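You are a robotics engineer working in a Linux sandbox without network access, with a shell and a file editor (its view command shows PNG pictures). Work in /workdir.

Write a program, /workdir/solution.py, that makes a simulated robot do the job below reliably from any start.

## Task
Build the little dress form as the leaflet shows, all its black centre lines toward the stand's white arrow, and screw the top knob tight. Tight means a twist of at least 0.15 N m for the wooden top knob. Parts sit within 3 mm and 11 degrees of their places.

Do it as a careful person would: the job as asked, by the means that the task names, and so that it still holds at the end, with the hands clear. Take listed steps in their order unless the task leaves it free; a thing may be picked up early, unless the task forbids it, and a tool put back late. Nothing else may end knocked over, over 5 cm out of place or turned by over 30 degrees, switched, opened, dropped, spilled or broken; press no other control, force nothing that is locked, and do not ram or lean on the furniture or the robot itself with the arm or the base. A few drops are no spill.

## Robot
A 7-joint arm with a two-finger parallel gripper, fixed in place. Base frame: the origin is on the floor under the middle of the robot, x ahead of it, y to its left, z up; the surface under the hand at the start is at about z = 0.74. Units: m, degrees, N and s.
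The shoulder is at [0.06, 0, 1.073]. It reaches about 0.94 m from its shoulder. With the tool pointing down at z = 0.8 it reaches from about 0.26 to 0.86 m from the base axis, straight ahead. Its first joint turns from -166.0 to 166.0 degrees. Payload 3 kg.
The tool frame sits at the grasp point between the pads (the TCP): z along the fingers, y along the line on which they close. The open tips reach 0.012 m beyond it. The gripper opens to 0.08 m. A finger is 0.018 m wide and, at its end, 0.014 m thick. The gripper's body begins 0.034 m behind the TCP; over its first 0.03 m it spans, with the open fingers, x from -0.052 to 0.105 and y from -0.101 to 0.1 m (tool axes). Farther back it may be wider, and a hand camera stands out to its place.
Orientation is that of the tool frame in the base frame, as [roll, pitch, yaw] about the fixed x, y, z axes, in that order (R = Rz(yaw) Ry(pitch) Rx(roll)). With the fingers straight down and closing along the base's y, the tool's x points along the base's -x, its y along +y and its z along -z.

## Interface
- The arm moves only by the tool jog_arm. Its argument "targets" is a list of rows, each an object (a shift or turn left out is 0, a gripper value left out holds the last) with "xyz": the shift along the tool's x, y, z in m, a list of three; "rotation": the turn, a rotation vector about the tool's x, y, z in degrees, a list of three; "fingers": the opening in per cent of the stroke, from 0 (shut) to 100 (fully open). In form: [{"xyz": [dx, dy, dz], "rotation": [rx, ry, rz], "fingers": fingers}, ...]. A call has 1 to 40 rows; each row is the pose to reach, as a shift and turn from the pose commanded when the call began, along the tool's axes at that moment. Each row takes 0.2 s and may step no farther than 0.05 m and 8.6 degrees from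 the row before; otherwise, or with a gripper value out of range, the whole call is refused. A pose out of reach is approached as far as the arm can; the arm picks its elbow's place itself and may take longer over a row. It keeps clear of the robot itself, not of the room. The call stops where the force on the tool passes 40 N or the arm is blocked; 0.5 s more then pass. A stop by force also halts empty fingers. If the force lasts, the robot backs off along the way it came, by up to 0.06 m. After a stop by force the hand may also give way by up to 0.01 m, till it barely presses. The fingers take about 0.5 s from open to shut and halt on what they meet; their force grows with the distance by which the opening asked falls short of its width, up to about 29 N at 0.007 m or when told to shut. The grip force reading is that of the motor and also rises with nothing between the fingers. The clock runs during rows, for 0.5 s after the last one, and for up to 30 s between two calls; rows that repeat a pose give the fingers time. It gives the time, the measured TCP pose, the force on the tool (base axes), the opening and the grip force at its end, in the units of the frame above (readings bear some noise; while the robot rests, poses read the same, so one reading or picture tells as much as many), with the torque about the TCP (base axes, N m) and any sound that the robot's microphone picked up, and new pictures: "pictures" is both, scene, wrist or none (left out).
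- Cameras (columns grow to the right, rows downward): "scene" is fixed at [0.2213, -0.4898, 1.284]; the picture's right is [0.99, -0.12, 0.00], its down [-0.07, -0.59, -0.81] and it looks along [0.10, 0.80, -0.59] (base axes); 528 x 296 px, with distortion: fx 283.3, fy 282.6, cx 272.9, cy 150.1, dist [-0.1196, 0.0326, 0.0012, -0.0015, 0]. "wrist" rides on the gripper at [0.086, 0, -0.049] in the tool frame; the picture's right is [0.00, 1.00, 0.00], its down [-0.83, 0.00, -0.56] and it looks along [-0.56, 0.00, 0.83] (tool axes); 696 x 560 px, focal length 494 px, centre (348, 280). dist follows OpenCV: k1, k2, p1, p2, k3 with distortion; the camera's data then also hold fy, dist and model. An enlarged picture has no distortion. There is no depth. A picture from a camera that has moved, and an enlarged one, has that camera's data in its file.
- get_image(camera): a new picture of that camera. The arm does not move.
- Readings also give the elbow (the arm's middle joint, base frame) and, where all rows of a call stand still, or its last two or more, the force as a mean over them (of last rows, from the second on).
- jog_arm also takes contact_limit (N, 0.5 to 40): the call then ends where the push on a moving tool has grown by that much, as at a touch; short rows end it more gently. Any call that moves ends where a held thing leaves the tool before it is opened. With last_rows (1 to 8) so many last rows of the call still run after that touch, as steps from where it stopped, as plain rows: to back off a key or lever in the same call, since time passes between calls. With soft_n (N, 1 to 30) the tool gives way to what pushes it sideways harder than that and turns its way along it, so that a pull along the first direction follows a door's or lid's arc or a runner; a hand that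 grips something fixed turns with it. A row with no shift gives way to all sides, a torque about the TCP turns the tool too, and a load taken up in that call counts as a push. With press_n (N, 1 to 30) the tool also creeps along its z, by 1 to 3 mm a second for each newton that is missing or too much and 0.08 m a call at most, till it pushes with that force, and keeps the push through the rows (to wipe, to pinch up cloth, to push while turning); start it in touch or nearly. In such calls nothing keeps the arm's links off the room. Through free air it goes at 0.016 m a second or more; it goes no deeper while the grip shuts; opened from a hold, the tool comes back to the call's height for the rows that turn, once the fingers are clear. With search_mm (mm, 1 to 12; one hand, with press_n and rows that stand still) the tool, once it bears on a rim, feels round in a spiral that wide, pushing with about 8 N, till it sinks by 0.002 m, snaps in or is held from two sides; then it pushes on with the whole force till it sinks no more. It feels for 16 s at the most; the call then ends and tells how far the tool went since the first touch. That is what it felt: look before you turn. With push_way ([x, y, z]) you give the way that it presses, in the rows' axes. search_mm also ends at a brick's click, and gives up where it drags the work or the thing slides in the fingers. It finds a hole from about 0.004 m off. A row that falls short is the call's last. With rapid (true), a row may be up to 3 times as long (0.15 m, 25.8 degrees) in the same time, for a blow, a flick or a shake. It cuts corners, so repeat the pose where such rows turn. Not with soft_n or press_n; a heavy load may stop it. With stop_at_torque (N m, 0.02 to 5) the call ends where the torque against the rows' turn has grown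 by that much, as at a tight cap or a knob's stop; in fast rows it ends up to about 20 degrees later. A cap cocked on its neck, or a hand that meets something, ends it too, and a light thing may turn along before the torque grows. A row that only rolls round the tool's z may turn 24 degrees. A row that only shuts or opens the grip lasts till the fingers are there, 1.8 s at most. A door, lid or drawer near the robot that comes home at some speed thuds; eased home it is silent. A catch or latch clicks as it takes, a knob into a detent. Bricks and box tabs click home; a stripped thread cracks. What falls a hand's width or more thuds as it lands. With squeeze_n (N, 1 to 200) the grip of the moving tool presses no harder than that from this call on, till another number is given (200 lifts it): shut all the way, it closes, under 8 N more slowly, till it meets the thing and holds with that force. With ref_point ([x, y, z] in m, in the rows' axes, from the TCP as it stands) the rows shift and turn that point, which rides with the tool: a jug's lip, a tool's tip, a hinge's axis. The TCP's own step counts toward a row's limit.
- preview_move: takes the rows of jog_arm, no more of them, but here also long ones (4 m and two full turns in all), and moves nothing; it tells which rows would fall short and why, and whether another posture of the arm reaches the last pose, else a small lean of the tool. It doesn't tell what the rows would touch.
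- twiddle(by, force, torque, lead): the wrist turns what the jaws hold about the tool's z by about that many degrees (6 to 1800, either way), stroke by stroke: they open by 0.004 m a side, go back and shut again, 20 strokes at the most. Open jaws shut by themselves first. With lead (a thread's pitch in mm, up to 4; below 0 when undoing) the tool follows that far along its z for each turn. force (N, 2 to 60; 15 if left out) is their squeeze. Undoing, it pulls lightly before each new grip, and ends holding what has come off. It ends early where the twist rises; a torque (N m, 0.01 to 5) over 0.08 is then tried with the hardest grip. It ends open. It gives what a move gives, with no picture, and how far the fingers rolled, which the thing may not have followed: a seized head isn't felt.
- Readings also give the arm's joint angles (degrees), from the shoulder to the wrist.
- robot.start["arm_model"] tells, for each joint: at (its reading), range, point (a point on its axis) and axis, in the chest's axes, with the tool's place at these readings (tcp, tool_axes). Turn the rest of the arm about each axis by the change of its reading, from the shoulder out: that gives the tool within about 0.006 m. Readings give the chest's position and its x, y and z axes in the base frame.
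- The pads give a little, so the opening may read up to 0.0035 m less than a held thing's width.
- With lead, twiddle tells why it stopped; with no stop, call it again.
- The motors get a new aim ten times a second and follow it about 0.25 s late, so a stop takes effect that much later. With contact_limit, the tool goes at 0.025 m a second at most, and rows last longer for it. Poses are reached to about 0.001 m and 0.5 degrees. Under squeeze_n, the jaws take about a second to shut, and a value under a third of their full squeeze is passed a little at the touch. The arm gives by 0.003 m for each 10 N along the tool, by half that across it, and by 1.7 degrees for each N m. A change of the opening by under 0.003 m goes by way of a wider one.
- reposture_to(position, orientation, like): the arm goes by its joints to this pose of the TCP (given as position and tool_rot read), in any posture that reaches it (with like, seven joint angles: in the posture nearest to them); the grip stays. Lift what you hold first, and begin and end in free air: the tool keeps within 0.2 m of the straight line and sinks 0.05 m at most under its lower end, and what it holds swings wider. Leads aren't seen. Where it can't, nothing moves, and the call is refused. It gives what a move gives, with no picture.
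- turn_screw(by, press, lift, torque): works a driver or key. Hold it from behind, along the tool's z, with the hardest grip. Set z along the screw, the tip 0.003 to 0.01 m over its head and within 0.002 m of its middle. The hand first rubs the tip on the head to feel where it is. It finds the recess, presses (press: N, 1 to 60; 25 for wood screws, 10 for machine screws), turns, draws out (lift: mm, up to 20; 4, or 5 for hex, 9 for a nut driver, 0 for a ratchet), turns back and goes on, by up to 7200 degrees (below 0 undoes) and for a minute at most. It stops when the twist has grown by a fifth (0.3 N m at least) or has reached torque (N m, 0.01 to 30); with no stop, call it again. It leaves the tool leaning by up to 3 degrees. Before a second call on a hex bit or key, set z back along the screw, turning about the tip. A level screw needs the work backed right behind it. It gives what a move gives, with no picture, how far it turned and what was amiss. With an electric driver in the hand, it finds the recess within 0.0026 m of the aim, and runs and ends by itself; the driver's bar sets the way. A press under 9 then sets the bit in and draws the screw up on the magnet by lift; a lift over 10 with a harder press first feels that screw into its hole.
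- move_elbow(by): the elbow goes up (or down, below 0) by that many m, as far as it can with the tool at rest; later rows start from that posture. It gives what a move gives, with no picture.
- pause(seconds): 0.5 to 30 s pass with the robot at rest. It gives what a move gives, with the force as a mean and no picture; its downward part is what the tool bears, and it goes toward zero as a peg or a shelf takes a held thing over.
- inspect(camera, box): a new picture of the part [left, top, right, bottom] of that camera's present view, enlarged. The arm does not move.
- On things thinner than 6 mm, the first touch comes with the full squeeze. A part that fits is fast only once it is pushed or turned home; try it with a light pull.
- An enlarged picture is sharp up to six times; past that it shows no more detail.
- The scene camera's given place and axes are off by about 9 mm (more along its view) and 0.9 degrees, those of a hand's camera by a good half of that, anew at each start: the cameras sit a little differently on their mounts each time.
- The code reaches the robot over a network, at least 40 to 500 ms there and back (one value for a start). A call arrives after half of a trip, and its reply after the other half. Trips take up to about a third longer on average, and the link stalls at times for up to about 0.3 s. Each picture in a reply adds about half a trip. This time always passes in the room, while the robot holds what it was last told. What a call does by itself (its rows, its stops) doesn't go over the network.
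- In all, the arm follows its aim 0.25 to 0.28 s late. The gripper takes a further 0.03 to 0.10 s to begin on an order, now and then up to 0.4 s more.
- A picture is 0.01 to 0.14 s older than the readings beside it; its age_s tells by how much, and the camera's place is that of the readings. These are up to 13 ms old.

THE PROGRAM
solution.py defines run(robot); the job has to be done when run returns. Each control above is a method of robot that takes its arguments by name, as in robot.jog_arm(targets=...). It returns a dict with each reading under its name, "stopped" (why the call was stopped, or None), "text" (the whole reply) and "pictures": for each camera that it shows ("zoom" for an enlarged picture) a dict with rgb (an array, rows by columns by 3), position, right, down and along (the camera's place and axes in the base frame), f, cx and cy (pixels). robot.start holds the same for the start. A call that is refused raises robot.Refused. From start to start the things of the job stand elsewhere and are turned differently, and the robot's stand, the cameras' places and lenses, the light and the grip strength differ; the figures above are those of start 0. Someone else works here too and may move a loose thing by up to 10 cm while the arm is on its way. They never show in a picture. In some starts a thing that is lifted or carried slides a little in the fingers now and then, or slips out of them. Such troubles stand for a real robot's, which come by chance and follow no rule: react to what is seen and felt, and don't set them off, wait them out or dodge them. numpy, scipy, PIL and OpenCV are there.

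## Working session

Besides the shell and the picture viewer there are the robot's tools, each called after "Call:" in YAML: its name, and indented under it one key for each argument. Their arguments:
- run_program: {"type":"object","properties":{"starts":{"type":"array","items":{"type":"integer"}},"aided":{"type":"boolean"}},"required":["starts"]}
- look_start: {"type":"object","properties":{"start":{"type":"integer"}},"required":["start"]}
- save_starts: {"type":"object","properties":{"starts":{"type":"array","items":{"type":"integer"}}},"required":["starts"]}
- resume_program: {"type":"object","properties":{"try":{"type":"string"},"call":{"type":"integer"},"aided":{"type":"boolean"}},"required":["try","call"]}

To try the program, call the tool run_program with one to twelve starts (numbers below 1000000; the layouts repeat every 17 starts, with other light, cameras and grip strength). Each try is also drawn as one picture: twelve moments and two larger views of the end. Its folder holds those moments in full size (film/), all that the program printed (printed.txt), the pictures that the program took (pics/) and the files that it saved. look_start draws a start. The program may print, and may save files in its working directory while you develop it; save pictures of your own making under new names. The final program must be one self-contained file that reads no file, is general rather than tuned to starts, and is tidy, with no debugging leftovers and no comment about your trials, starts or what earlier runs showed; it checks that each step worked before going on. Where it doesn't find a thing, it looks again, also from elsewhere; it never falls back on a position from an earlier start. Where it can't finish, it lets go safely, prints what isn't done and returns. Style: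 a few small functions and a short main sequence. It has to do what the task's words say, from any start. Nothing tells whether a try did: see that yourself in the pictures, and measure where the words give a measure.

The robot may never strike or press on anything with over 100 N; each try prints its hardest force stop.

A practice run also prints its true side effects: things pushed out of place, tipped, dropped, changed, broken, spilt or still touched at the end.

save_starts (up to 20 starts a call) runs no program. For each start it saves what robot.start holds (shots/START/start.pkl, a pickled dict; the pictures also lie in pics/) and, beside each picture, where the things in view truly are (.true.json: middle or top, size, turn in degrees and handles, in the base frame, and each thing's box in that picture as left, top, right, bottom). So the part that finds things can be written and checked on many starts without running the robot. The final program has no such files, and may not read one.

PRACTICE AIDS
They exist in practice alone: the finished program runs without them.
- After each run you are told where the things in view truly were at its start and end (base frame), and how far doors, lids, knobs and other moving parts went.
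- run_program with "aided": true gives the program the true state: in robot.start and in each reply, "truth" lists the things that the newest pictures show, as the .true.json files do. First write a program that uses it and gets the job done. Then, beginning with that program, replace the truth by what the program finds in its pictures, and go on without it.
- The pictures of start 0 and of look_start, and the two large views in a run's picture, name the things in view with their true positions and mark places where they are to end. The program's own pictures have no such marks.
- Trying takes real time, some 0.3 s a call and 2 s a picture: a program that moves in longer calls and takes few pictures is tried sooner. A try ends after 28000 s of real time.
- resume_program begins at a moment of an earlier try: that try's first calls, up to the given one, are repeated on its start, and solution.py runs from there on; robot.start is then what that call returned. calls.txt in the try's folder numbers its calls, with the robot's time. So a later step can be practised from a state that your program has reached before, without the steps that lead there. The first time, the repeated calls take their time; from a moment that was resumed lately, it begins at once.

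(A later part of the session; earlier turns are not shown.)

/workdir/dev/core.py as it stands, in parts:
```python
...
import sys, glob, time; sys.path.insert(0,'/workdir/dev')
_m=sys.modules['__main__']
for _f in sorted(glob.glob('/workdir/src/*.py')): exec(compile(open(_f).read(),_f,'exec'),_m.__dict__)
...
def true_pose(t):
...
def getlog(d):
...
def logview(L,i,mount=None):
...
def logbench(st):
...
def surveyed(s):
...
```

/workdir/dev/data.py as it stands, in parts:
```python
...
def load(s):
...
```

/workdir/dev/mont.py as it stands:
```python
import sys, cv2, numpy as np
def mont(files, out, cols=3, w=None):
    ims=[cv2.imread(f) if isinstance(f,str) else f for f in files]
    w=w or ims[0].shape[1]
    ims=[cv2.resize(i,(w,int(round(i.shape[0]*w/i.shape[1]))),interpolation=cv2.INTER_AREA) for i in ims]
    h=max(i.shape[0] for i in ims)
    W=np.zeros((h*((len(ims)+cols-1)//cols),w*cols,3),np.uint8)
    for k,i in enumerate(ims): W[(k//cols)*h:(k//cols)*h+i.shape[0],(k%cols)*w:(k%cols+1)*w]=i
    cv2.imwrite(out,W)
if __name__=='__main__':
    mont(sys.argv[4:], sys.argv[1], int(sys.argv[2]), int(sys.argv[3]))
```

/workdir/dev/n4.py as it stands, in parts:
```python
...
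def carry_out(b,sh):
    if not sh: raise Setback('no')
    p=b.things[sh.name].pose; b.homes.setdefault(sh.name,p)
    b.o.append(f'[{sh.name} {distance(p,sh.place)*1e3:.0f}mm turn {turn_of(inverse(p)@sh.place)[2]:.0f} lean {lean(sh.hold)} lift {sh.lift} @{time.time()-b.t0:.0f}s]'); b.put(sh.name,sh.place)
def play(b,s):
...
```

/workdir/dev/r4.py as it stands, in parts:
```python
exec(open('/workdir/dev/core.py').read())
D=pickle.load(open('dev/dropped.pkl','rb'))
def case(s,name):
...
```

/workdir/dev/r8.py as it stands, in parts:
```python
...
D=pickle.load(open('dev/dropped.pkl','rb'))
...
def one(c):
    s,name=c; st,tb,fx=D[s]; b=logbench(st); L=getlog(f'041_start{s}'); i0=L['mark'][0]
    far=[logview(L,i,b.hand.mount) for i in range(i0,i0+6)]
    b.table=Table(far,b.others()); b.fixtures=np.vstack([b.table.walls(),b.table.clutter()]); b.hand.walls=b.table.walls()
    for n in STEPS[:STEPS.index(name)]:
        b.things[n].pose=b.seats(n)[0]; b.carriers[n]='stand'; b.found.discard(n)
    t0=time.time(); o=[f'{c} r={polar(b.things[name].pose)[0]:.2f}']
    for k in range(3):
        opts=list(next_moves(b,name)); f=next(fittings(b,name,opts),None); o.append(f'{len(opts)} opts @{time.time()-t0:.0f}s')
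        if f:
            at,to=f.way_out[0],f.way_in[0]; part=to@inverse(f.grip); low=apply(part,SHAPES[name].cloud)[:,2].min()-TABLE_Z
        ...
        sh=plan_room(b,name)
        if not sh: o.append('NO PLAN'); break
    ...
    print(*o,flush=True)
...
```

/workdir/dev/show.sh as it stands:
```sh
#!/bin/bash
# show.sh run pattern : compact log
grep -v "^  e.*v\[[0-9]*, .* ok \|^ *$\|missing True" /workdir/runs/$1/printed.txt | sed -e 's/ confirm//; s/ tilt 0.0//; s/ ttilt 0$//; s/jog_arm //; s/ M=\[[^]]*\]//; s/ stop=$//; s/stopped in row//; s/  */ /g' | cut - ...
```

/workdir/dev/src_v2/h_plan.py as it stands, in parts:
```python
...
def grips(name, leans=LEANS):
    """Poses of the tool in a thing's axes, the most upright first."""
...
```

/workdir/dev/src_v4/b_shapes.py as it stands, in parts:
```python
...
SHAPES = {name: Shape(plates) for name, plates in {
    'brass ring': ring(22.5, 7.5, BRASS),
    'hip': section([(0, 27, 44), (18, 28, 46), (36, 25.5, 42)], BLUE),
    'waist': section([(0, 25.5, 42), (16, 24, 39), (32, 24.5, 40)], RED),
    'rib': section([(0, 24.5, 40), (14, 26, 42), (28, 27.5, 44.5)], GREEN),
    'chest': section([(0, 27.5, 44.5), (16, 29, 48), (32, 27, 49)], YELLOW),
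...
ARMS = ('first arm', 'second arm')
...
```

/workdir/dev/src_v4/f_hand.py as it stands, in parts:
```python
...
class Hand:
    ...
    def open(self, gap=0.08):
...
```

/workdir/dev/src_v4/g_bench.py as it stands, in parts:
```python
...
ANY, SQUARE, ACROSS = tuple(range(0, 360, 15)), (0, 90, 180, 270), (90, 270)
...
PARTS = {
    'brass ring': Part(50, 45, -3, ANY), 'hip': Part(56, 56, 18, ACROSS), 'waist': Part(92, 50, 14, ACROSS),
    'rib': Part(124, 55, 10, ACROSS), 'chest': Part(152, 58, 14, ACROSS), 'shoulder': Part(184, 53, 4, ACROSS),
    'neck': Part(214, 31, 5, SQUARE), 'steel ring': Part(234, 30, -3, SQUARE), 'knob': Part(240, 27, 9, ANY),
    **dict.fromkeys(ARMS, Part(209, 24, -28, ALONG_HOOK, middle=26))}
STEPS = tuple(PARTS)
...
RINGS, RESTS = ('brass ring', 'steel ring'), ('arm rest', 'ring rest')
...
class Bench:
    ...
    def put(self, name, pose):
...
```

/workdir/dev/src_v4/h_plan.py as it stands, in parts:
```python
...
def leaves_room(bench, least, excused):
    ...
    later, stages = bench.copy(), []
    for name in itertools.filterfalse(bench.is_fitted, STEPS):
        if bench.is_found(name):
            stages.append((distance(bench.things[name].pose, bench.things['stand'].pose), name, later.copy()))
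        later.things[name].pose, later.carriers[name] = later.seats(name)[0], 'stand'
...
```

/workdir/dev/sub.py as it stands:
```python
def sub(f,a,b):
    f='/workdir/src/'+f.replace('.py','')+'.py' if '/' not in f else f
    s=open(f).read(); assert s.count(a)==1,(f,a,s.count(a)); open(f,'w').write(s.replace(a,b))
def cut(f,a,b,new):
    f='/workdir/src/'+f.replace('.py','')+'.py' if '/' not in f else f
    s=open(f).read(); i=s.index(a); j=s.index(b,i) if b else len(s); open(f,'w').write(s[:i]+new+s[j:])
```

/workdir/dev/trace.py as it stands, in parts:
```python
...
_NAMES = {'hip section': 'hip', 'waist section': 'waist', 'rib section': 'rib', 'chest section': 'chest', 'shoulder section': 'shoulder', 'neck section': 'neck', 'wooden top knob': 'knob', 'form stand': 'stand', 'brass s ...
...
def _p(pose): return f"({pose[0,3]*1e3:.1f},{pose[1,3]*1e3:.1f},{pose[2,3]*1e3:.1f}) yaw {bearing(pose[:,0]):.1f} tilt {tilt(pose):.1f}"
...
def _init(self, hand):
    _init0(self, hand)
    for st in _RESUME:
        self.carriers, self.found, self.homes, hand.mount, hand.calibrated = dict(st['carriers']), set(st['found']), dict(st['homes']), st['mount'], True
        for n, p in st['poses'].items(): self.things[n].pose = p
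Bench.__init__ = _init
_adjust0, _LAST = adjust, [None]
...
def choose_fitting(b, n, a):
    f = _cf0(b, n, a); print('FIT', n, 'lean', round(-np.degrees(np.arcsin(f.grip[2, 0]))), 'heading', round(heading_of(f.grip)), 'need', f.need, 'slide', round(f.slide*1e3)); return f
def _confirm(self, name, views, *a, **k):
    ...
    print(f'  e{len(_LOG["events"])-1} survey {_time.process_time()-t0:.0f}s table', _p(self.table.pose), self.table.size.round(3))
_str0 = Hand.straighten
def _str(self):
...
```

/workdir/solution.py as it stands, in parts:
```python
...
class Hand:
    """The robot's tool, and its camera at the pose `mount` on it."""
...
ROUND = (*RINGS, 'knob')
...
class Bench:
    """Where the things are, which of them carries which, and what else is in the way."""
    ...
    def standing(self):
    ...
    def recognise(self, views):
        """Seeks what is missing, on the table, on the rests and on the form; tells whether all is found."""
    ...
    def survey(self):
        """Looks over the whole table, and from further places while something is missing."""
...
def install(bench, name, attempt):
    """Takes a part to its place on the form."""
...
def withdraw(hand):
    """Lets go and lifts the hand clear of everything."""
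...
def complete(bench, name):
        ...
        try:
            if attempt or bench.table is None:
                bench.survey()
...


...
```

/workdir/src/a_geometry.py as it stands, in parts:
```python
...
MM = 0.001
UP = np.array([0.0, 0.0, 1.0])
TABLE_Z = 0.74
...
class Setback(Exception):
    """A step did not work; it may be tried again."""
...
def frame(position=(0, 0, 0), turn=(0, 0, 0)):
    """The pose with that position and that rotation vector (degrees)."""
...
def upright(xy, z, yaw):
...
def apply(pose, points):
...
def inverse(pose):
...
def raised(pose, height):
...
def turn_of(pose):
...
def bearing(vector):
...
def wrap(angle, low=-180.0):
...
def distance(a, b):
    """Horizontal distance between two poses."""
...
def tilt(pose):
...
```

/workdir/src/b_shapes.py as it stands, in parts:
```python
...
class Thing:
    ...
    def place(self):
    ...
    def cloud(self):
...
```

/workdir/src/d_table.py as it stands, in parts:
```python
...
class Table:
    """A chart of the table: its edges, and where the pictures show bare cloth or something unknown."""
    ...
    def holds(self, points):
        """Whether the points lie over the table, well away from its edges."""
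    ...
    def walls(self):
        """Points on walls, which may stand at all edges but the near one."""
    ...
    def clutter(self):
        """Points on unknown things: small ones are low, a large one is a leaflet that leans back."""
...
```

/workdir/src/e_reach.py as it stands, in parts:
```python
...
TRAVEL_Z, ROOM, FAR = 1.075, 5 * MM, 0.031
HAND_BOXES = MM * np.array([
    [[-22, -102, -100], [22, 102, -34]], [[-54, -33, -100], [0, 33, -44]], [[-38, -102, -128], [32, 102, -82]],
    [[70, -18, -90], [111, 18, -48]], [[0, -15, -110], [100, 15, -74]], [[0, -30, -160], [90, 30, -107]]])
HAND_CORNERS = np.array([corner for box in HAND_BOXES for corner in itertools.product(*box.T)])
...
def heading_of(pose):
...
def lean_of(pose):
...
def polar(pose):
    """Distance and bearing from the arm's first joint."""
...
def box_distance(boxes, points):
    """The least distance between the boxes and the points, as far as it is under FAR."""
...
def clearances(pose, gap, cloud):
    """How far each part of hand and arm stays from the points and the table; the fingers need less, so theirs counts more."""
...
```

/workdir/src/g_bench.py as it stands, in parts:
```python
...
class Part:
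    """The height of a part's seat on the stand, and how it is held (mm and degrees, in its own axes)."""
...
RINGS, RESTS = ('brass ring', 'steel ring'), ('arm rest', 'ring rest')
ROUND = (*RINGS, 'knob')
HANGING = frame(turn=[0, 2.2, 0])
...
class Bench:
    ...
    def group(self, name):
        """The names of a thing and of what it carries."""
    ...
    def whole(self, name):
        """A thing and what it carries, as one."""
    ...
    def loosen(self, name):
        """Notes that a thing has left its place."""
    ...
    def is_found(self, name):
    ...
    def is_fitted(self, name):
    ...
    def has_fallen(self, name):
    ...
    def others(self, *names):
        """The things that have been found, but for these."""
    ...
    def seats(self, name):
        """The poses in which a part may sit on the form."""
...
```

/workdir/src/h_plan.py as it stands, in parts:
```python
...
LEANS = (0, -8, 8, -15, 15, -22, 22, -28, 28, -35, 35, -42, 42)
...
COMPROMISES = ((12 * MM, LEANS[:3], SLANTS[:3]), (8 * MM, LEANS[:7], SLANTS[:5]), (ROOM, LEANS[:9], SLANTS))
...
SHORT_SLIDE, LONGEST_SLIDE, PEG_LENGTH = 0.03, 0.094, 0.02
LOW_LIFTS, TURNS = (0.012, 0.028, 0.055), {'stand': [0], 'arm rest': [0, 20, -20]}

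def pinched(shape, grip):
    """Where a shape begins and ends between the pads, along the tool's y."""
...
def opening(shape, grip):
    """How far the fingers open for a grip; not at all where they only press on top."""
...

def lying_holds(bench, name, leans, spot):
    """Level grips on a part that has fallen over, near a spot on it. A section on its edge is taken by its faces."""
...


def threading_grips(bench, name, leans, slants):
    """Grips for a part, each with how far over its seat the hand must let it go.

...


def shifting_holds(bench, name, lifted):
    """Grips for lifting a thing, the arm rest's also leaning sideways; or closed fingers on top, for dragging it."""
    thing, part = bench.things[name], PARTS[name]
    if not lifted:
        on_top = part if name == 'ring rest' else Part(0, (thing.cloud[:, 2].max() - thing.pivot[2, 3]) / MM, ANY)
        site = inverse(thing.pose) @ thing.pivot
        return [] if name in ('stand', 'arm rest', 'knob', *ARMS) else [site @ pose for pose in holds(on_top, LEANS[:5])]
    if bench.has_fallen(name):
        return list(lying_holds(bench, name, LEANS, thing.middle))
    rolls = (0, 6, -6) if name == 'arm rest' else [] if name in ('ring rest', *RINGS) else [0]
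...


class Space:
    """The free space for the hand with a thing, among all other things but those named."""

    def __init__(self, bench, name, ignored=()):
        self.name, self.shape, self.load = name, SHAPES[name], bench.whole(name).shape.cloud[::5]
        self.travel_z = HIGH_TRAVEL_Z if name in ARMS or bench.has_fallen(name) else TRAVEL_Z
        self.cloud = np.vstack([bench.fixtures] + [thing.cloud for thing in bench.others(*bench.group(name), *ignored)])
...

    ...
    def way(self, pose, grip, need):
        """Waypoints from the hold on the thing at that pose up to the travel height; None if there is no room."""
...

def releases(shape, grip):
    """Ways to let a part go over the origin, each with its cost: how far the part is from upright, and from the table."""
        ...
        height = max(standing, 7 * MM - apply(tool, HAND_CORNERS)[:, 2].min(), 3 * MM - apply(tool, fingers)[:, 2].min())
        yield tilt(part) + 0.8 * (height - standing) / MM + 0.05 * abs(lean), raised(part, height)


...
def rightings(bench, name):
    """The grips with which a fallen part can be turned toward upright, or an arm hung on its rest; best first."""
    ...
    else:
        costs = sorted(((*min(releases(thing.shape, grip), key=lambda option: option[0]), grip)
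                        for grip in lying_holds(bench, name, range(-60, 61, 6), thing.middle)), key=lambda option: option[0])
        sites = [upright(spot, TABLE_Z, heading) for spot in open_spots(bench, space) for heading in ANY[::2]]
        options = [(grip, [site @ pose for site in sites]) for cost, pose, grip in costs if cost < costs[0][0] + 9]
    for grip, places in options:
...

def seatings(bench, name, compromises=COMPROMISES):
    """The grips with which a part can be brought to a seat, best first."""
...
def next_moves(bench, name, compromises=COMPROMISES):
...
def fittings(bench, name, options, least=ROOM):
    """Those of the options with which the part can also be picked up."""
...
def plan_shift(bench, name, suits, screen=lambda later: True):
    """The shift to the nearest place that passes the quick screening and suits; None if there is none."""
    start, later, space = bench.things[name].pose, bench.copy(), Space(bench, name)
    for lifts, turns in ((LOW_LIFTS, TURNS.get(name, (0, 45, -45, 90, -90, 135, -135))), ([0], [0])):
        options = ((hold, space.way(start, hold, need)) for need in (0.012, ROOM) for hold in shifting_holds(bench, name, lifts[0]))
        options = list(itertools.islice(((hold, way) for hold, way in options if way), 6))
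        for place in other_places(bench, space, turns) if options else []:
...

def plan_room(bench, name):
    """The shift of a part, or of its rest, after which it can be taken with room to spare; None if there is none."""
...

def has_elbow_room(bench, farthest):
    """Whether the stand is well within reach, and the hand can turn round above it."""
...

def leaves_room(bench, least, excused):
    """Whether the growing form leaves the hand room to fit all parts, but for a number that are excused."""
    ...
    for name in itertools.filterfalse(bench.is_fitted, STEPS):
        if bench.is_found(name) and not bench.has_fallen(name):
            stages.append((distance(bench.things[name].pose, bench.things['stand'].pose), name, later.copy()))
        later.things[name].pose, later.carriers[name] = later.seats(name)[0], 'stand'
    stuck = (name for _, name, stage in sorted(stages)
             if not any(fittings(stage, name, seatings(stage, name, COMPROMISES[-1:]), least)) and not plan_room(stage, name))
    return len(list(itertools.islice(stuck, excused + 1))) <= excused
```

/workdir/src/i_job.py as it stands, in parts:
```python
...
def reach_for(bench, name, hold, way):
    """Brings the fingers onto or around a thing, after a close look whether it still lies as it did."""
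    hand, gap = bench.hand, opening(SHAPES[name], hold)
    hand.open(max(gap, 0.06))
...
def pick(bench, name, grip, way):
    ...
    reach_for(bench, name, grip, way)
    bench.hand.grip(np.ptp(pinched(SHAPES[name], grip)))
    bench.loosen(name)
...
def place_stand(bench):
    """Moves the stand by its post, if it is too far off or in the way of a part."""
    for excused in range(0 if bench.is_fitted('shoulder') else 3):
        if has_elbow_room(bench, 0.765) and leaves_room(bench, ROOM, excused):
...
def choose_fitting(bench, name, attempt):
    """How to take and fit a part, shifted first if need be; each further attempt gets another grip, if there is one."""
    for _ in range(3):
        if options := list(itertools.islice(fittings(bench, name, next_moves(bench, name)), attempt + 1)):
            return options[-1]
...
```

View /workdir/m.png

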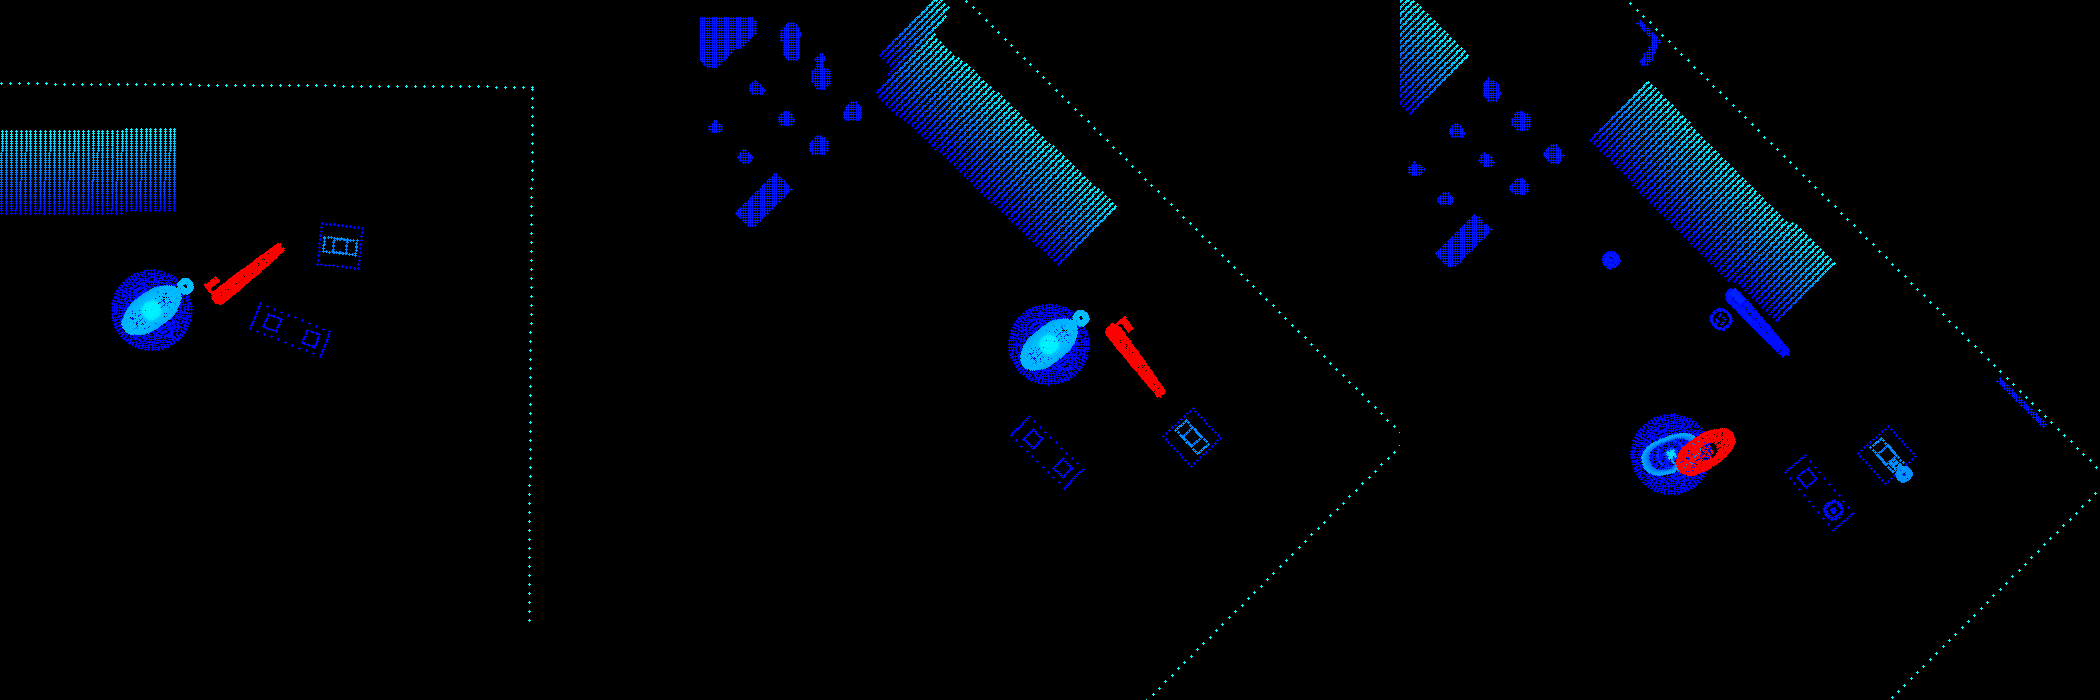

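```bash
cd /workdir; cat > /tmp/e6.py <<'EOF'
exec(open('/workdir/dev/sub.py').read())
cut('h_plan', "def lying_holds(", "def threading_grips", '''def lying_holds(bench, name, leans, spot=None):
    """Level grips on a part that has fallen over, along it or at one spot. A section on its edge is taken by its faces."""
    thing, is_slab = bench.things[name], PARTS[name].headings == ACROSS
    front, _, top = thing.pose[:3, :3].T
    across = front if tilt(thing.pose) > 135 else top if is_slab else np.cross(UP, top)
    site = upright(thing.middle if spot is None else spot, max(thing.cloud[:, 2].min(), TABLE_Z), bearing(across))
    length, height = np.ptp(apply(inverse(site), thing.cloud), axis=0)[1:]
    heights = (0.3, 0.55) if is_slab else (0.07,) if name in ARMS else (0.07, 0.3)
    for lean, up, along in itertools.product(leans, heights, (0, -0.16, 0.16, -0.32, 0.32) if spot is None else [0]):
        for pose in holds(Part(0, up * height / MM, ACROSS), [lean]):
            tool = site @ frame([0, along * length, 0]) @ pose
            grip = inverse(thing.pose) @ tool
            ends = pinched(thing.shape, grip)
            if apply(tool, HAND_CORNERS)[:, 2].min() > TABLE_Z + ROOM and np.ptp(ends) > 0.012 \\
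                    and box_distance(HAND_BOXES, apply(inverse(grip), thing.shape.cloud)) > 4 * MM:
                yield grip @ frame([0, ends.mean(), 0])


''')
cut('h_plan', "    if not lifted:\n", "    if bench.has_fallen(name):\n        return list", '''    if not lifted:
        near = [z for x, y, z in apply(inverse(thing.pivot), thing.cloud) if np.hypot(x, y) < 0.015]
        on_top, site = part if name == 'ring rest' else Part(0, max(near, default=0) / MM, ANY), inverse(thing.pose) @ thing.pivot
        return [] if name in ('stand', 'arm rest', 'knob') else [site @ pose for pose in holds(on_top, LEANS)]
''')
sub('h_plan', "list(lying_holds(bench, name, LEANS, thing.middle))", "list(lying_holds(bench, name, LEANS))")
sub('h_plan', "lying_holds(bench, name, range(-60, 61, 6), thing.middle))", "lying_holds(bench, name, range(-60, 61, 6)))")
sub('h_plan', "yield tilt(part) + 0.8 * (height - standing) / MM + 0.05 * abs(lean), raised(part, height)", "yield max(tilt(part), 8) + 0.4 * (height - standing) / MM + 0.05 * abs(lean), raised(part, height)")
sub('h_plan', "if cost < costs[0][0] + 9]", "if cost < costs[0][0] + 7]")
sub('h_plan', "        if bench.is_found(name) and not bench.has_fallen(name):\n", "        if bench.is_found(name):\n")
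cut('h_plan', "    stuck = (name for", "    return len(list", '''    stuck = (name for _, name, stage in sorted(stages) if not can_take(stage, name, least))
''')
sub('h_plan', '''def leaves_room(''', '''def can_take(bench, name, least):
    """Whether there is room to fit a part, at once or after a shift; for a fallen one, to lift it."""
    if bench.has_fallen(name):
        space = Space(bench, name)
        return any(space.way(bench.things[name].pose, hold, least) for hold in shifting_holds(bench, name, True))
    return any(fittings(bench, name, seatings(bench, name, COMPROMISES[-1:]), least)) or bool(plan_room(bench, name))


def leaves_room(''')
EOF
python3 /tmp/e6.py; time timeout 500 python3 dev/r8.py
```

```text
(122, 'rib') r=0.41 145 opts @6s pick lean -48 z 45 rel.head -52 w 27 -> lean 0 roll 46 rel.head -17 r 0.52 tilt 43 fall -0
(122, 'waist') r=0.55 8 opts @2s [shift waist 80mm turn 90 lift 0.012 @9s] 8 opts @11s pick lean -60 z 32 rel.head -108 w 49 -> lean 60 roll -0 rel.head 103 r 0.52 tilt 60 fall 20
(130, 'knob') r=0.56 25 opts @2s pick lean -54 z 24 rel.head 111 w 26 -> lean 60 roll 0 rel.head 109 r 0.45 tilt 67 fall 62
(125, 'knob') r=0.41 25 opts @3s [shift knob 13mm turn 45 lift 0.012 @6s] 25 opts @8s pick lean -48 z 17 rel.head 72 w 27 -> lean 32 roll -0 rel.head 79 r 0.52 tilt 10 fall -0
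(119, 'hip') r=0.42 16 opts @0s [shift hip 40mm turn 0 lift 0.012 @1s] 16 opts @1s pick lean -7 z 34 rel.head -5 w 52 -> lean 0 roll 0 rel.head 161 r 0.34 tilt 0 fall 224
(119, 'shoulder') r=0.42 28 opts @0s NO PLAN
(119, 'knob') r=0.58 22 opts @2s [shift knob 0mm turn 45 lift 0.012 @5s] 22 opts @7s pick lean 30 z 24 rel.head 10 w 25 -> lean -60 roll 0 rel.head -77 r 0.45 tilt 90 fall 10
(119, 'second arm') r=0.63 5 opts @0s [shift second arm 130mm turn 0 lift 0.028 @10s] 5 opts @10s pick lean -40 z 18 rel.head 91 w 23 -> lean 47 roll 0 rel.head 100 r 0.67 tilt 0 fall 43
(122, 'second arm') r=0.71 2 opts @0s NO PLAN
(125, 'second arm') r=0.80 0 opts @0s [shift arm rest 20mm turn 20 lift 0.012 @1s] 1 opts @1s NO PLAN
(130, 'second arm') r=0.63 3 opts @0s NO PLAN
(123, 'second arm') r=0.54 2 opts @0s NO PLAN
real	0m38.307s
user	1m11.268s
sys	0m0.581s
```

```bash
cd /workdir; python3 - <<'EOF'
exec(open('/workdir/dev/sub.py').read())
sub('h_plan', "def releases(shape, grip):", "def releases(shape, grip, fall_cost):")
sub('h_plan', "max(tilt(part), 8) + 0.4 * (height", "max(tilt(part), 8) + fall_cost * (height")
sub('h_plan', "min(releases(thing.shape, grip), key", "min(releases(thing.shape, grip, 0.25 if name in SLABS else 1.2), key")
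sub('h_plan', "thing, is_slab = bench.things[name], PARTS[name].headings == ACROSS", "thing = bench.things[name]")
sub('h_plan', "top if is_slab else", "top if name in SLABS else")
sub('h_plan', "(0.3, 0.55) if is_slab else", "(0.3, 0.55) if name in SLABS else")
sub('g_bench', "ROUND = (*RINGS, 'knob')", "ROUND, SLABS = (*RINGS, 'knob'), STEPS[1:6]")
EOF
cat > dev/r9.py <<'EOF'
exec(open('/workdir/dev/r8.py').read().split('def one')[0])
pics=[]
for s,name in ((123,'second arm'),(122,'second arm'),(125,'second arm'),(130,'second arm')):
    st,tb,fx=D[s]; b=logbench(st); L=getlog(f'041_start{s}'); i0=L['mark'][0]
    far=[logview(L,i,b.hand.mount) for i in range(i0,i0+6)]
    b.table=Table(far,b.others()); b.fixtures=np.vstack([b.table.walls(),b.table.clutter()]); b.hand.walls=b.table.walls()
    for n in STEPS[:STEPS.index(name)]:
        b.things[n].pose=b.seats(n)[0]; b.carriers[n]='stand'; b.found.discard(n)
    sp=Space(b,name); th=b.things[name]; print(s,name,'stand dist',distance(th.pivot,b.things['stand'].pose))
    for lifted in (1,0):
        G=shifting_holds(b,name,lifted); C=np.array([list(clearances(th.pose@g,opening(th.shape,g),sp.cloud)) for g in G])
        print('  ',lifted,len(G),'at ok',(C.min(1)>ROOM).sum(),'way ok',sum(bool(sp.way(th.pose,g,ROOM)) for g in G),'fails by part',(C<ROOM).sum(0))
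    im=np.zeros((500,500,3),'u1')
    for p in sp.cloud: cv2.circle(im,(int((p[0])*500),int(480-(p[1])*500)),1,(255,int(min(255,(p[2]-.74)*900)),0),-1)
    for p in th.cloud: cv2.circle(im,(int((p[0])*500),int(480-(p[1])*500)),1,(0,0,255),-1)
    pics.append(im)
mont(pics,'m.png',4)
EOF
python3 dev/r9.py
```

```text
123 second arm stand dist 0.15940318157421735
   1 96 at ok 0 way ok 0 fails by part [ 9 49  0  0 40  0 79  0 39  0 66]
   0 312 at ok 32 way ok 26 fails by part [ 80 187   0   0  64   0 204   0 166   0 224]
122 second arm stand dist 0.13952001550996923
   1 95 at ok 0 way ok 0 fails by part [ 9 56  0  0 43  0 68  0 57  0 78]
   0 312 at ok 15 way ok 12 fails by part [ 81 202   0   0  64   0 196   0 184   0 250]
125 second arm stand dist 0.0955768830352112
   1 97 at ok 0 way ok 0 fails by part [18 92 60  0 57  0 97  0 77  0 37]
   0 312 at ok 0 way ok 0 fails by part [152 291   0   0 196   0 290   0 270   0  88]
130 second arm stand dist 0.09886657733857031
   1 97 at ok 0 way ok 0 fails by part [ 7 71 42  0 52  0 93  0 87  0 90]
   0 312 at ok 1 way ok 0 fails by part [ 69 288   0   0 132   0 286   0 290   0 258]
```

View /workdir/m.png

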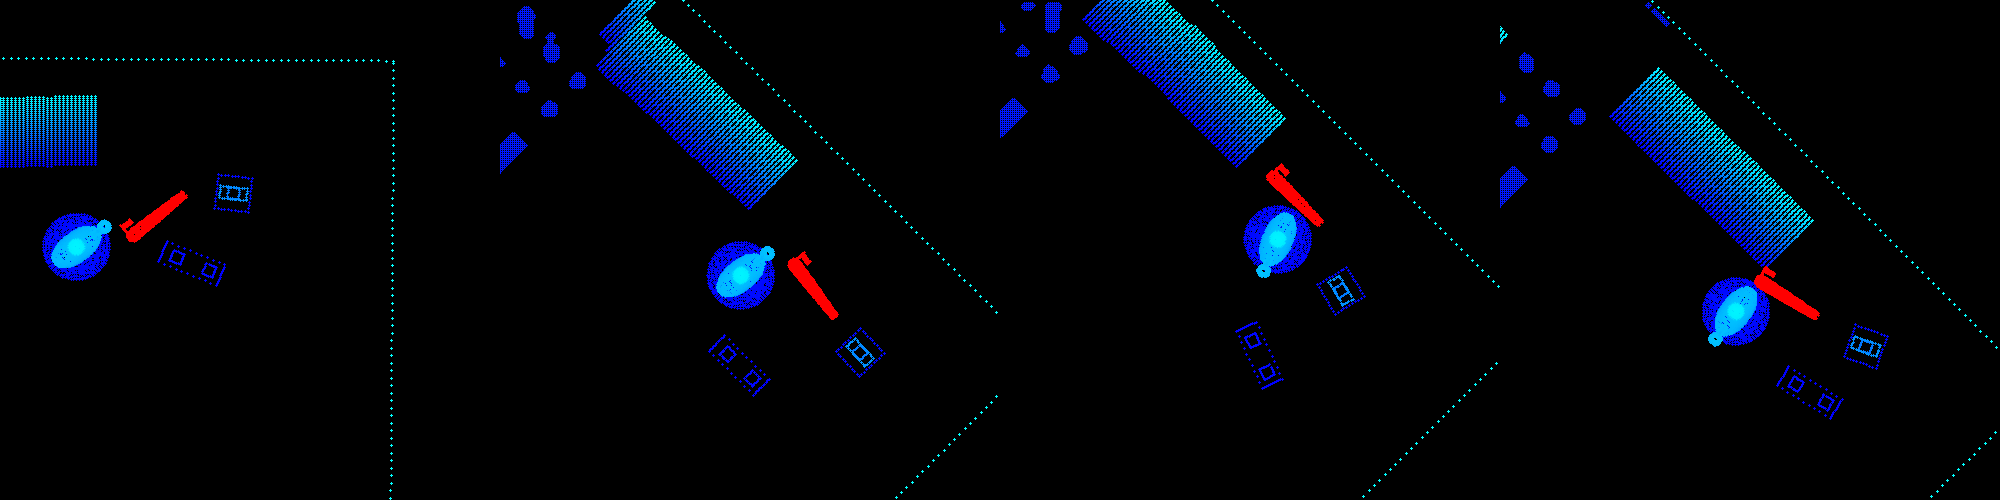

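```bash
cd /workdir; cat > /tmp/e7.py <<'EOF'
exec(open('/workdir/dev/sub.py').read())
cut('h_plan', "def shifting_holds(", "class Space", '''def dragging_holds(bench, name):
    """Poses of the closed fingers on top of a thing."""
    thing = bench.things[name]
    if name in ('stand', 'arm rest', 'knob', *ARMS):
        return []
    if name == 'ring rest':
        return holds(PARTS[name], LEANS[:5])
    top = max(z for x, y, z in apply(inverse(thing.pivot), thing.cloud) if np.hypot(x, y) < 0.015)
    return [inverse(thing.pose) @ thing.pivot @ pose for pose in holds(Part(0, top / MM, ANY), LEANS)]


def lifting_holds(bench, name):
    """Grips for lifting a thing: the stand's are on what sticks out at its top, the arm rest's also lean sideways."""
    part = PARTS[name]
    if bench.has_fallen(name):
        return list(lying_holds(bench, name, LEANS))
    if name == 'stand' and bench.is_fitted('knob'):
        part = replace(PARTS['knob'], fingertips=PARTS['knob'].seat + PARTS['knob'].fingertips)
    elif name == 'stand':
        part = replace(part, fingertips=max(part.fingertips, 2 + PARTS[next(itertools.filterfalse(bench.is_fitted, STEPS))].seat))
    rolls = (0, 6, -6) if name == 'arm rest' else [] if name in ('ring rest', *RINGS) else [0]
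    return [grip @ frame(turn=[roll, 0, 0]) for roll in rolls for grip in holds(part, LEANS)]


''')
sub('h_plan', "self.name, self.shape, self.load = name, SHAPES[name], bench.whole(name).shape.cloud[::5]\n", "self.name, self.shape = name, bench.whole(name).shape\n        self.load = self.shape.cloud[::5]\n")
cut('h_plan', "    for lifts, turns in ((LOW", "        options = list(itertools.islice(((hold", '''    for grips, lifts, turns in ((lifting_holds, LOW_LIFTS, TURNS.get(name, ANY_TURN)), (dragging_holds, [0], [0])):
        options = ((hold, space.way(start, hold, need)) for need in (0.012, ROOM) for hold in grips(bench, name))
''')
sub('h_plan', "LOW_LIFTS, TURNS = (0.012, 0.028, 0.055), {'stand': [0], 'arm rest': [0, 20, -20]}", "LOW_LIFTS = (0.012, 0.028, 0.055)\nANY_TURN, TURNS = (0, 45, -45, 90, -90, 135, -135), {'stand': [0], 'arm rest': [0, 20, -20]}")
cut('h_plan', "def plan_room(", "def has_elbow_room", '''def can_lift(bench, name, need, ignored=()):
    space = Space(bench, name, ignored)
    return any(space.way(bench.things[name].pose, hold, need) for hold in lifting_holds(bench, name))


def plan_room(bench, name):
    """The shift of a part, or of a rest, that makes room to take the part; None if there is none."""
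    options, fallen = list(next_moves(bench, name, COMPROMISES[-1:])), bench.has_fallen(name)
    if fallen and not can_lift(bench, name, ROOM) and can_lift(bench, name, ROOM, bench.group('arm rest')):
        return plan_shift(bench, 'arm rest', lambda later: can_lift(later, name, ROOM))
    if options:
        spare = ROOM if fallen else 8 * MM
        return plan_shift(bench, bench.carriers.get(name, name), lambda later: any(fittings(later, name, options, spare)))
    return plan_shift(bench, 'arm rest', lambda later: any(rightings(later, name))) if fallen and name in ARMS else None


''')
cut('h_plan', "        space = Space(bench, name)\n        return any(space.way(bench.things[name].pose, hold, least)", "    return any(fittings(bench, name, seatings", '''        return can_lift(bench, name, least, bench.group('arm rest'))
''')
sub('i_job', "opening(SHAPES[name], hold)", "opening(bench.whole(name).shape, hold)")
sub('i_job', "pinched(SHAPES[name], grip)", "pinched(bench.whole(name).shape, grip)")
sub('i_job', '''    """Moves the stand by its post, if it is too far off or in the way of a part."""
    for excused in range(0 if bench.is_fitted('shoulder') else 3):''', '''    """Moves the stand, if it is too far off or in the way of a part."""
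    for excused in range(3):''')
sub('i_job', "    for _ in range(3):\n        if options := list(itertools.islice(fittings", "    for _ in range(4):\n        if options := list(itertools.islice(fittings")
EOF
python3 /tmp/e7.py; cat > dev/r8.py <<'EOF'
exec(open('/workdir/dev/core.py').read())
D=pickle.load(open('dev/dropped.pkl','rb'))
CASES=[(122,'waist'),(122,'rib'),(125,'knob'),(130,'knob'),(119,'knob'),(119,'hip'),(119,'shoulder')]+[(s,'second arm') for s in (119,122,123,125,130)]
def carry_out(b,sh):
    if not sh: raise Setback('no')
    p=b.things[sh.name].pose; b.homes.setdefault(sh.name,p)
    b.o.append(f'[{sh.name} {distance(p,sh.place)*1e3:.0f}mm turn {turn_of(sh.place@inverse(p))[2]:.0f} lean {lean_of(p@sh.hold):.0f} lift {sh.lift} @{time.time()-b.t0:.0f}s]'); b.put(sh.name,sh.place)
def one(c):
    s,name=c; st,tb,fx=D[s]; b=logbench(st); L=getlog(f'041_start{s}'); i0=L['mark'][0]
    far=[logview(L,i,b.hand.mount) for i in range(i0,i0+6)]
    b.table=Table(far,b.others()); b.fixtures=np.vstack([b.table.walls(),b.table.clutter()]); b.hand.walls=b.table.walls()
    for n in STEPS[:STEPS.index(name)]:
        b.things[n].pose=b.seats(n)[0]; b.carriers[n]='stand'; b.found.discard(n)
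    for n in STEPS[STEPS.index(name)+1:]:
        if tilt(b.things[n].pose)>4: b.loosen(n)
    b.t0=time.time(); b.o=o=[f'{c} r={polar(b.things[name].pose)[0]:.2f}']
    try:
        place_stand(b); f=choose_fitting(b,name,0)
        at,to=f.way_out[0],f.way_in[0]; part=to@inverse(f.grip); low=apply(part,SHAPES[name].cloud)[:,2].min()-TABLE_Z
        o.append(f'pick lean {lean_of(at):.0f} z {(at[2,3]-TABLE_Z)*1e3:.0f} rel.head {wrap(heading_of(at)-polar(at)[1]):.0f} w {np.ptp(pinched(SHAPES[name],f.grip))*1e3:.0f} -> lean {lean_of(to):.0f} roll {np.degrees(np.arcsin(to[2,1])):.0f} rel.head {wrap(heading_of(to)-polar(to)[1]):.0f} r {polar(to)[0]:.2f} tilt {tilt(part):.0f} fall {low*1e3:.0f}')
    except Setback as e: o.append(f'NO PLAN {e}')
    print(*o,f'{time.time()-b.t0:.0f}s',flush=True)
if __name__=='__main__':
    with Pool(2) as p: p.map(one,[CASES[int(i)] for i in sys.argv[1:]] or CASES,1)
EOF
time timeout 550 python3 dev/r8.py
```

```text
(122, 'rib') r=0.41 pick lean -48 z 45 rel.head -52 w 27 -> lean 0 roll 46 rel.head -17 r 0.52 tilt 43 fall -0 6s
(125, 'knob') r=0.41 [knob 13mm turn 45 lean 0 lift 0.012 @5s] pick lean -48 z 17 rel.head 72 w 27 -> lean 32 roll -0 rel.head 79 r 0.52 tilt 10 fall -0 6s
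(130, 'knob') r=0.56 pick lean -54 z 24 rel.head 111 w 26 -> lean 32 roll 0 rel.head 79 r 0.45 tilt 94 fall 2 2s
(122, 'waist') r=0.55 [waist 80mm turn 90 lean 0 lift 0.012 @14s] pick lean -60 z 32 rel.head -108 w 49 -> lean 60 roll -0 rel.head 103 r 0.52 tilt 60 fall 20 16s
(119, 'hip') r=0.42 [hip 40mm turn 0 lean -29 lift 0.012 @2s] pick lean -7 z 34 rel.head -5 w 52 -> lean 0 roll 0 rel.head 161 r 0.34 tilt 0 fall 224 3s
(119, 'knob') r=0.58 [knob 0mm turn 45 lean 0 lift 0.012 @5s] pick lean 30 z 24 rel.head 10 w 25 -> lean -52 roll 0 rel.head -77 r 0.45 tilt 98 fall -1 7s
(119, 'shoulder') r=0.42 [stand 80mm turn 0 lean 0 lift 0.055 @3s] [shoulder 3mm turn -45 lean -48 lift 0.012 @5s] pick lean -29 z 30 rel.head -47 w 52 -> lean -15 roll 0 rel.head -29 r 0.40 tilt 0 fall 224 5s
(122, 'second arm') r=0.71 [arm rest 20mm turn 0 lean 0 lift 0.012 @3s] [second arm 280mm turn 0 lean -15 lift 0.028 @9s] pick lean -40 z 17 rel.head 88 w 42 -> lean 48 roll 0 rel.head 0 r 0.69 tilt 0 fall 43 9s
(119, 'second arm') r=0.63 [second arm 130mm turn 0 lean -28 lift 0.028 @12s] pick lean -40 z 18 rel.head 91 w 23 -> lean 47 roll 0 rel.head 100 r 0.67 tilt 0 fall 43 12s
(125, 'second arm') r=0.80 [stand 40mm turn 0 lean 0 lift 0.012 @2s] [arm rest 60mm turn 20 lean 0 lift 0.012 @6s] [second arm 141mm turn 45 lean -15 lift 0.055 @11s] pick lean -40 z 17 rel.head 125 w 42 -> lean 49 roll 0 rel.head 3 r 0.71 tilt 0 fall 43 11s
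(123, 'second arm') r=0.54 [arm rest 20mm turn 0 lean 0 lift 0.012 @2s] [second arm 270mm turn 90 lean -22 lift 0.055 @12s] pick lean -45 z 17 rel.head -91 w 42 -> lean 43 roll 0 rel.head 11 r 0.67 tilt 0 fall 43 12s
(130, 'second arm') r=0.63 [arm rest 60mm turn -0 lean 0 lift 0.012 @25s] [second arm 321mm turn -45 lean -28 lift 0.055 @40s] pick lean -35 z 18 rel.head 92 w 42 -> lean 53 roll 0 rel.head 37 r 0.69 tilt 0 fall 43 40s
real	1m27.694s
user	2m5.351s
sys	0m0.653s
```

```bash
cd /workdir; python3 - <<'EOF'
exec(open('/workdir/dev/sub.py').read())
sub('i_job', "if attempt or bench.table is None:", "if attempt or bench.fixtures is None:")
cut('/workdir/dev/trace.py', "    for st in _RESUME:", "Bench.__init__ = _init", '''    for st in sorted(_RESUME, key=lambda st: np.abs(np.subtract(st['joints'], hand.reading['joint angles'])).sum())[:1]:
        print('RESUME', st['tag'])
        self.carriers, self.found, self.homes, hand.mount, hand.calibrated = dict(st['carriers']), set(st['found']), dict(st['homes']), st['mount'], True
        for n, p in st['poses'].items(): self.things[n].pose = p
        self.table = Table.__new__(Table); self.table.pose, self.table.size = st['table']; hand.walls = self.table.walls(); self.tight = self.is_fitted('knob')
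''')
sub('/workdir/dev/trace.py', "_str0 = Hand.straighten", '''_ss0 = Bench.seek_stray
def _ss(self, name, views):
    _ss0(self, name, views); print('STRAY', name, name in self.found, _p(self.things[name].pose), 'mid', np.round(self.things[name].middle * 1e3))
    for t in _TRUTH:
        if _NAMES.get(t['name']) == ('arm' if name in ARMS else name): print('   truth', t['centre'], t['tilt'])
Bench.seek_stray = _ss
_str0 = Hand.straighten''')
sub('/workdir/dev/trace.py', "'slide', round(f.slide*1e3)); return f", "'slide', round(f.slide*1e3), *(['RIGHT', round(lean_of(f.way_out[0])), '->', round(lean_of(f.way_in[0])), _p(f.way_in[0] @ inverse(f.grip))] if b.has_fallen(n) else [])); return f")
EOF
cat > dev/state.py <<'EOF'
# state.py RUN:CALL ... -> dev/states.py with the bench states known at those calls
exec(open('/workdir/dev/core.py').read())
import base64
out='import base64 as _b64\n'
for a in sys.argv[1:]:
    run,call=a.split(':'); call=int(call); L=getlog(run)
    if 'mark' in L: st=L['mark'][2]
    else:
        at=lambda e: L['views'][e['views'][-1]]['call'] if e['views'] else 0
        later=[e for e in L['events'] if at(e)>call]; st=(later[0] if later else L['events'][-1])['before']
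    e=next(e for e in L['events'] if e['kind']=='survey'); T=Table([logview(L,i,e['before']['mount']) for i in e['views']])
    st={**st,'homes':st.get('homes',{}),'table':(T.pose,T.size),'joints':L['calls'][call-1][2]['joint angles'],'tag':a}
    print(a,st['carriers'].keys(),st['found'])
    out+=f"_RESUME.append(_pickle.loads(_b64.b64decode({base64.b64encode(pickle.dumps(st))!r})))\n"
open('/workdir/dev/states.py','w').write(out)
EOF
cat > dev/build.sh <<'EOF'
#!/bin/bash
# build.sh [dev [extra.py ...]]   (dev/state.py RUN:CALL... writes dev/states.py for resume_program)
cd /workdir; cat src/*.py > solution.py
if [ "$1" = dev ]; then shift; cat dev/trace.py "$@" >> solution.py; fi
python3 -m py_compile solution.py && wc -l solution.py; rm -rf __pycache__
EOF
cat > dev/x_right.py <<'EOF'

def _run0(robot):
    bench = Bench(Hand(robot)); bench.survey()
    for name in STEPS:
        for attempt in range(4):
            if not (bench.is_found(name) and bench.has_fallen(name)): break
            try: install(bench, name, 0)
            except Setback as s: print(f'{name}: {s}'); withdraw(bench.hand); bench.survey()
EOF
python3 dev/state.py 041_start123:65 041_start122:148 041_start125:147 041_start130:116 041_start119:157; dev/build.sh dev dev/states.py dev/x_right.py
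cat > dev/r10.py <<'EOF'
# first-survey regression
exec(open('/workdir/dev/core.py').read())
def one(s):
    b0,V,T=surveyed(s); b=Bench(b0.hand); t0=time.time(); ok=b.recognise(V); o=[]
    for n in b.standing():
        if n in T:
            d=inverse(true_pose(T[n]))@b.things[n].pose; e=np.linalg.norm(d[:2,3])*1e3; y=wrap(bearing(d[:,0])*(2 if 'rest' in n and n=='arm rest' else 1))
            if e>2.5 or (abs(y)>6 and n not in ROUND): o.append(f'{n} {e:.1f}mm {y:.0f}deg')
    print(s,ok,len(b.carriers),f'{time.time()-t0:.0f}s',o,flush=True)
for s in range(34,51): one(s)
EOF
(python3 dev/r10.py > /tmp/r10.txt 2>&1 &)
```

```text
041_start123:65 dict_keys(['brass ring', 'steel ring', 'second arm']) {'knob', 'neck', 'ring rest', 'waist', 'rib', 'hip', 'arm rest', 'shoulder', 'chest'}
041_start122:148 dict_keys(['brass ring', 'steel ring', 'second arm']) {'stand', 'ring rest', 'arm rest'}
041_start125:147 dict_keys(['brass ring', 'steel ring', 'second arm']) {'arm rest', 'hip', 'stand', 'ring rest'}
041_start130:116 dict_keys(['brass ring', 'steel ring', 'second arm']) {'ring rest', 'neck', 'waist', 'arm rest', 'stand', 'shoulder'}
041_start119:157 dict_keys(['brass ring', 'steel ring', 'second arm']) {'stand', 'ring rest', 'arm rest'}
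1812 solution.py
```

Call:
resume_program:
  try: "041_start123"
  call: 65
  aided: true

```text
start 123: the program ran to its end; ended at 648 s after 133 calls; force stops 0; side effects: none; picture: runs/043_start123/film.png
truly, at the start (base frame, m): form stand middle [0.153, 0.466, 0.864], turned 35.0 degrees; brass seat ring middle [0.354, 0.445, 0.751], turned 158.0 degrees; hip section middle [-0.033, 0.511, 0.758], turned -135.0 degrees; waist section middle [0.553, 0.316, 0.756], turned 180.0 degrees; rib section middle [-0.161, 0.527, 0.754], turned -118.0 degrees; chest section middle [0.6, 0.422, 0.756], turned 66.0 degrees; shoulder section middle [0.299, 0.67, 0.755], turned 48.0 degrees; neck section middle [0.009, 0.402, 0.75], turned 45.0 degrees; steel neck ring middle [0.419, 0.419, 0.751], turned 158.0 degrees; padded arm middle [0.498, 0.57, 0.835], turned -6.0 degrees; padded arm middle [0.436, 0.577, 0.835], turned 174.0 degrees; wooden top knob middle [0.449, 0.328, 0.755], turned 49.0 degrees; dress form leaflet middle [-0.023, 0.719, 0.873], turned 1.0 degrees; yellow fly weight middle [-0.255, 0.49, 0.753], turned 180.0 degrees; yellow fly weight middle [-0.255, 0.57, 0.753], turned 180.0 degrees; washer rest middle [-0.26, 0.36, 0.748], turned 0.0 degrees
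truly, at the end (base frame, m): form stand middle [0.153, 0.466, 0.864], turned 35.0 degrees; brass seat ring middle [0.354, 0.445, 0.751], turned 158.0 degrees; hip section middle [-0.033, 0.511, 0.758], turned -135.0 degrees; waist section middle [0.553, 0.316, 0.756], turned 180.0 degrees; rib section middle [-0.161, 0.527, 0.754], turned -118.0 degrees; chest section middle [0.6, 0.422, 0.756], turned 66.0 degrees; shoulder section middle [0.299, 0.67, 0.755], turned 48.0 degrees; neck section middle [0.009, 0.402, 0.75], turned 45.0 degrees; steel neck ring middle [0.419, 0.419, 0.751], turned 158.0 degrees; padded arm middle [0.498, 0.57, 0.835], turned -6.0 degrees; padded arm middle [0.308, 0.534, 0.748], turned -51.0 degrees; wooden top knob middle [0.449, 0.328, 0.755], turned 49.0 degrees; dress form leaflet middle [-0.023, 0.719, 0.873], turned 1.0 degrees; ring rest middle [0.384, 0.433, 0.744], turned -22.0 degrees; arm rest middle [0.467, 0.573, 0.82], turned -6.0 degrees
```

```bash
cd /workdir; cat /tmp/r10.txt; d=$(ls runs | tail -1); echo $d; dev/show.sh $d | tail -90
```

```text
34 True 4 36s []
35 True 4 32s []
36 True 4 34s []
37 True 4 31s []
38 True 4 26s []
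39 True 4 38s []
40 True 4 34s []
41 True 4 34s []
42 True 4 28s []
43 True 4 35s []
44 True 4 37s []
45 True 4 32s []
46 True 4 31s []
47 True 4 28s []
48 True 4 33s []
49 True 4 33s []
50 True 4 38s []
043_start123
RESUME 041_start123:65
 e10 #15 brass ring v[2, 3, 4] NO 0.09 (153.1,466.1,793.2) yaw -54.5 step [-0. 0. 3.2] [ 0. 0. -0.] | err [-200.9 21.1] dz 45.2 dyaw -122.5
 e16 #15 first arm v[2, 3, 4] NO 0.11 (450.1,574.9,900.0) yaw 171.0 tilt 2.3 step [-0. -0. 0.] [-0. 0.1 -2.5] | err [-61.8 7.2] dz 0.0 dyaw 177.0 ttilt 3
 e20 #15 second arm v[2, 3, 4] NO 0.11 (450.1,574.9,900.0) yaw 170.8 tilt 2.2 step [ 0. -0. 0.] [-0. 0. -2.7] | err [-61.7 7.3] dz -0.0 dyaw 176.8 ttilt 3
STRAY second arm True (247.7,506.5,747.1) yaw -50.7 tilt 87.8 mid [303. 521. 751.]
 truth [0.498, 0.57, 0.835] 3
 truth [0.308, 0.534, 0.748] 88
 mount [ 0.22 -0.32 0.15] [-0.01 -0.03 0.01] 8 views [0.81, 0.75, 0.8, 0.8, 0.74, 0.67, 0.8, 0.75, 0.82, 0.76, 0.75]
 e21 survey 39s table (782.2,230.4,740.0) yaw 87.9 [0.598 1.183]
second arm: there is no room to take hold of it
 mount [-0.36 -0.69 0.1 ] [-0.08 0.04 -0.02] 8 views [0.8, 0.75, 0.82, 0.81, 0.74, 0.7, 0.81, 0.76, 0.82, 0.76, 0.73]
 e36 survey 7s table (783.6,245.8,740.0) yaw 89.2 [0.59 1.244]
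second arm: there is no room to take hold of it
 mount [-0.35 -0.76 0.29] [-0.09 0.03 -0.07] 8 views [0.8, 0.75, 0.82, 0.8, 0.74, 0.7, 0.82, 0.76, 0.83, 0.77, 0.73]
 e51 survey 7s table (783.6,247.3,740.0) yaw 89.4 [0.59 1.236]
second arm: there is no room to take hold of it
 mount [-0.13 -0.87 -0.49] [-0.12 0. -0.03] 8 views [0.8, 0.75, 0.82, 0.81, 0.73, 0.71, 0.81, 0.76, 0.83, 0.77, 0.74]
 e66 survey 7s table (783.6,247.3,740.0) yaw 89.4 [0.592 1.232]
second arm: there is no room to take hold of it
 mount [ 0.09 -0.42 0.22] [-0.05 -0.01 -0.02] 8 views [0.8, 0.76, 0.82, 0.81, 0.74, 0.7, 0.81, 0.76, 0.84, 0.77, 0.74]
 e81 survey 7s table (783.6,245.8,740.0) yaw 89.2 [0.59 1.236]
```

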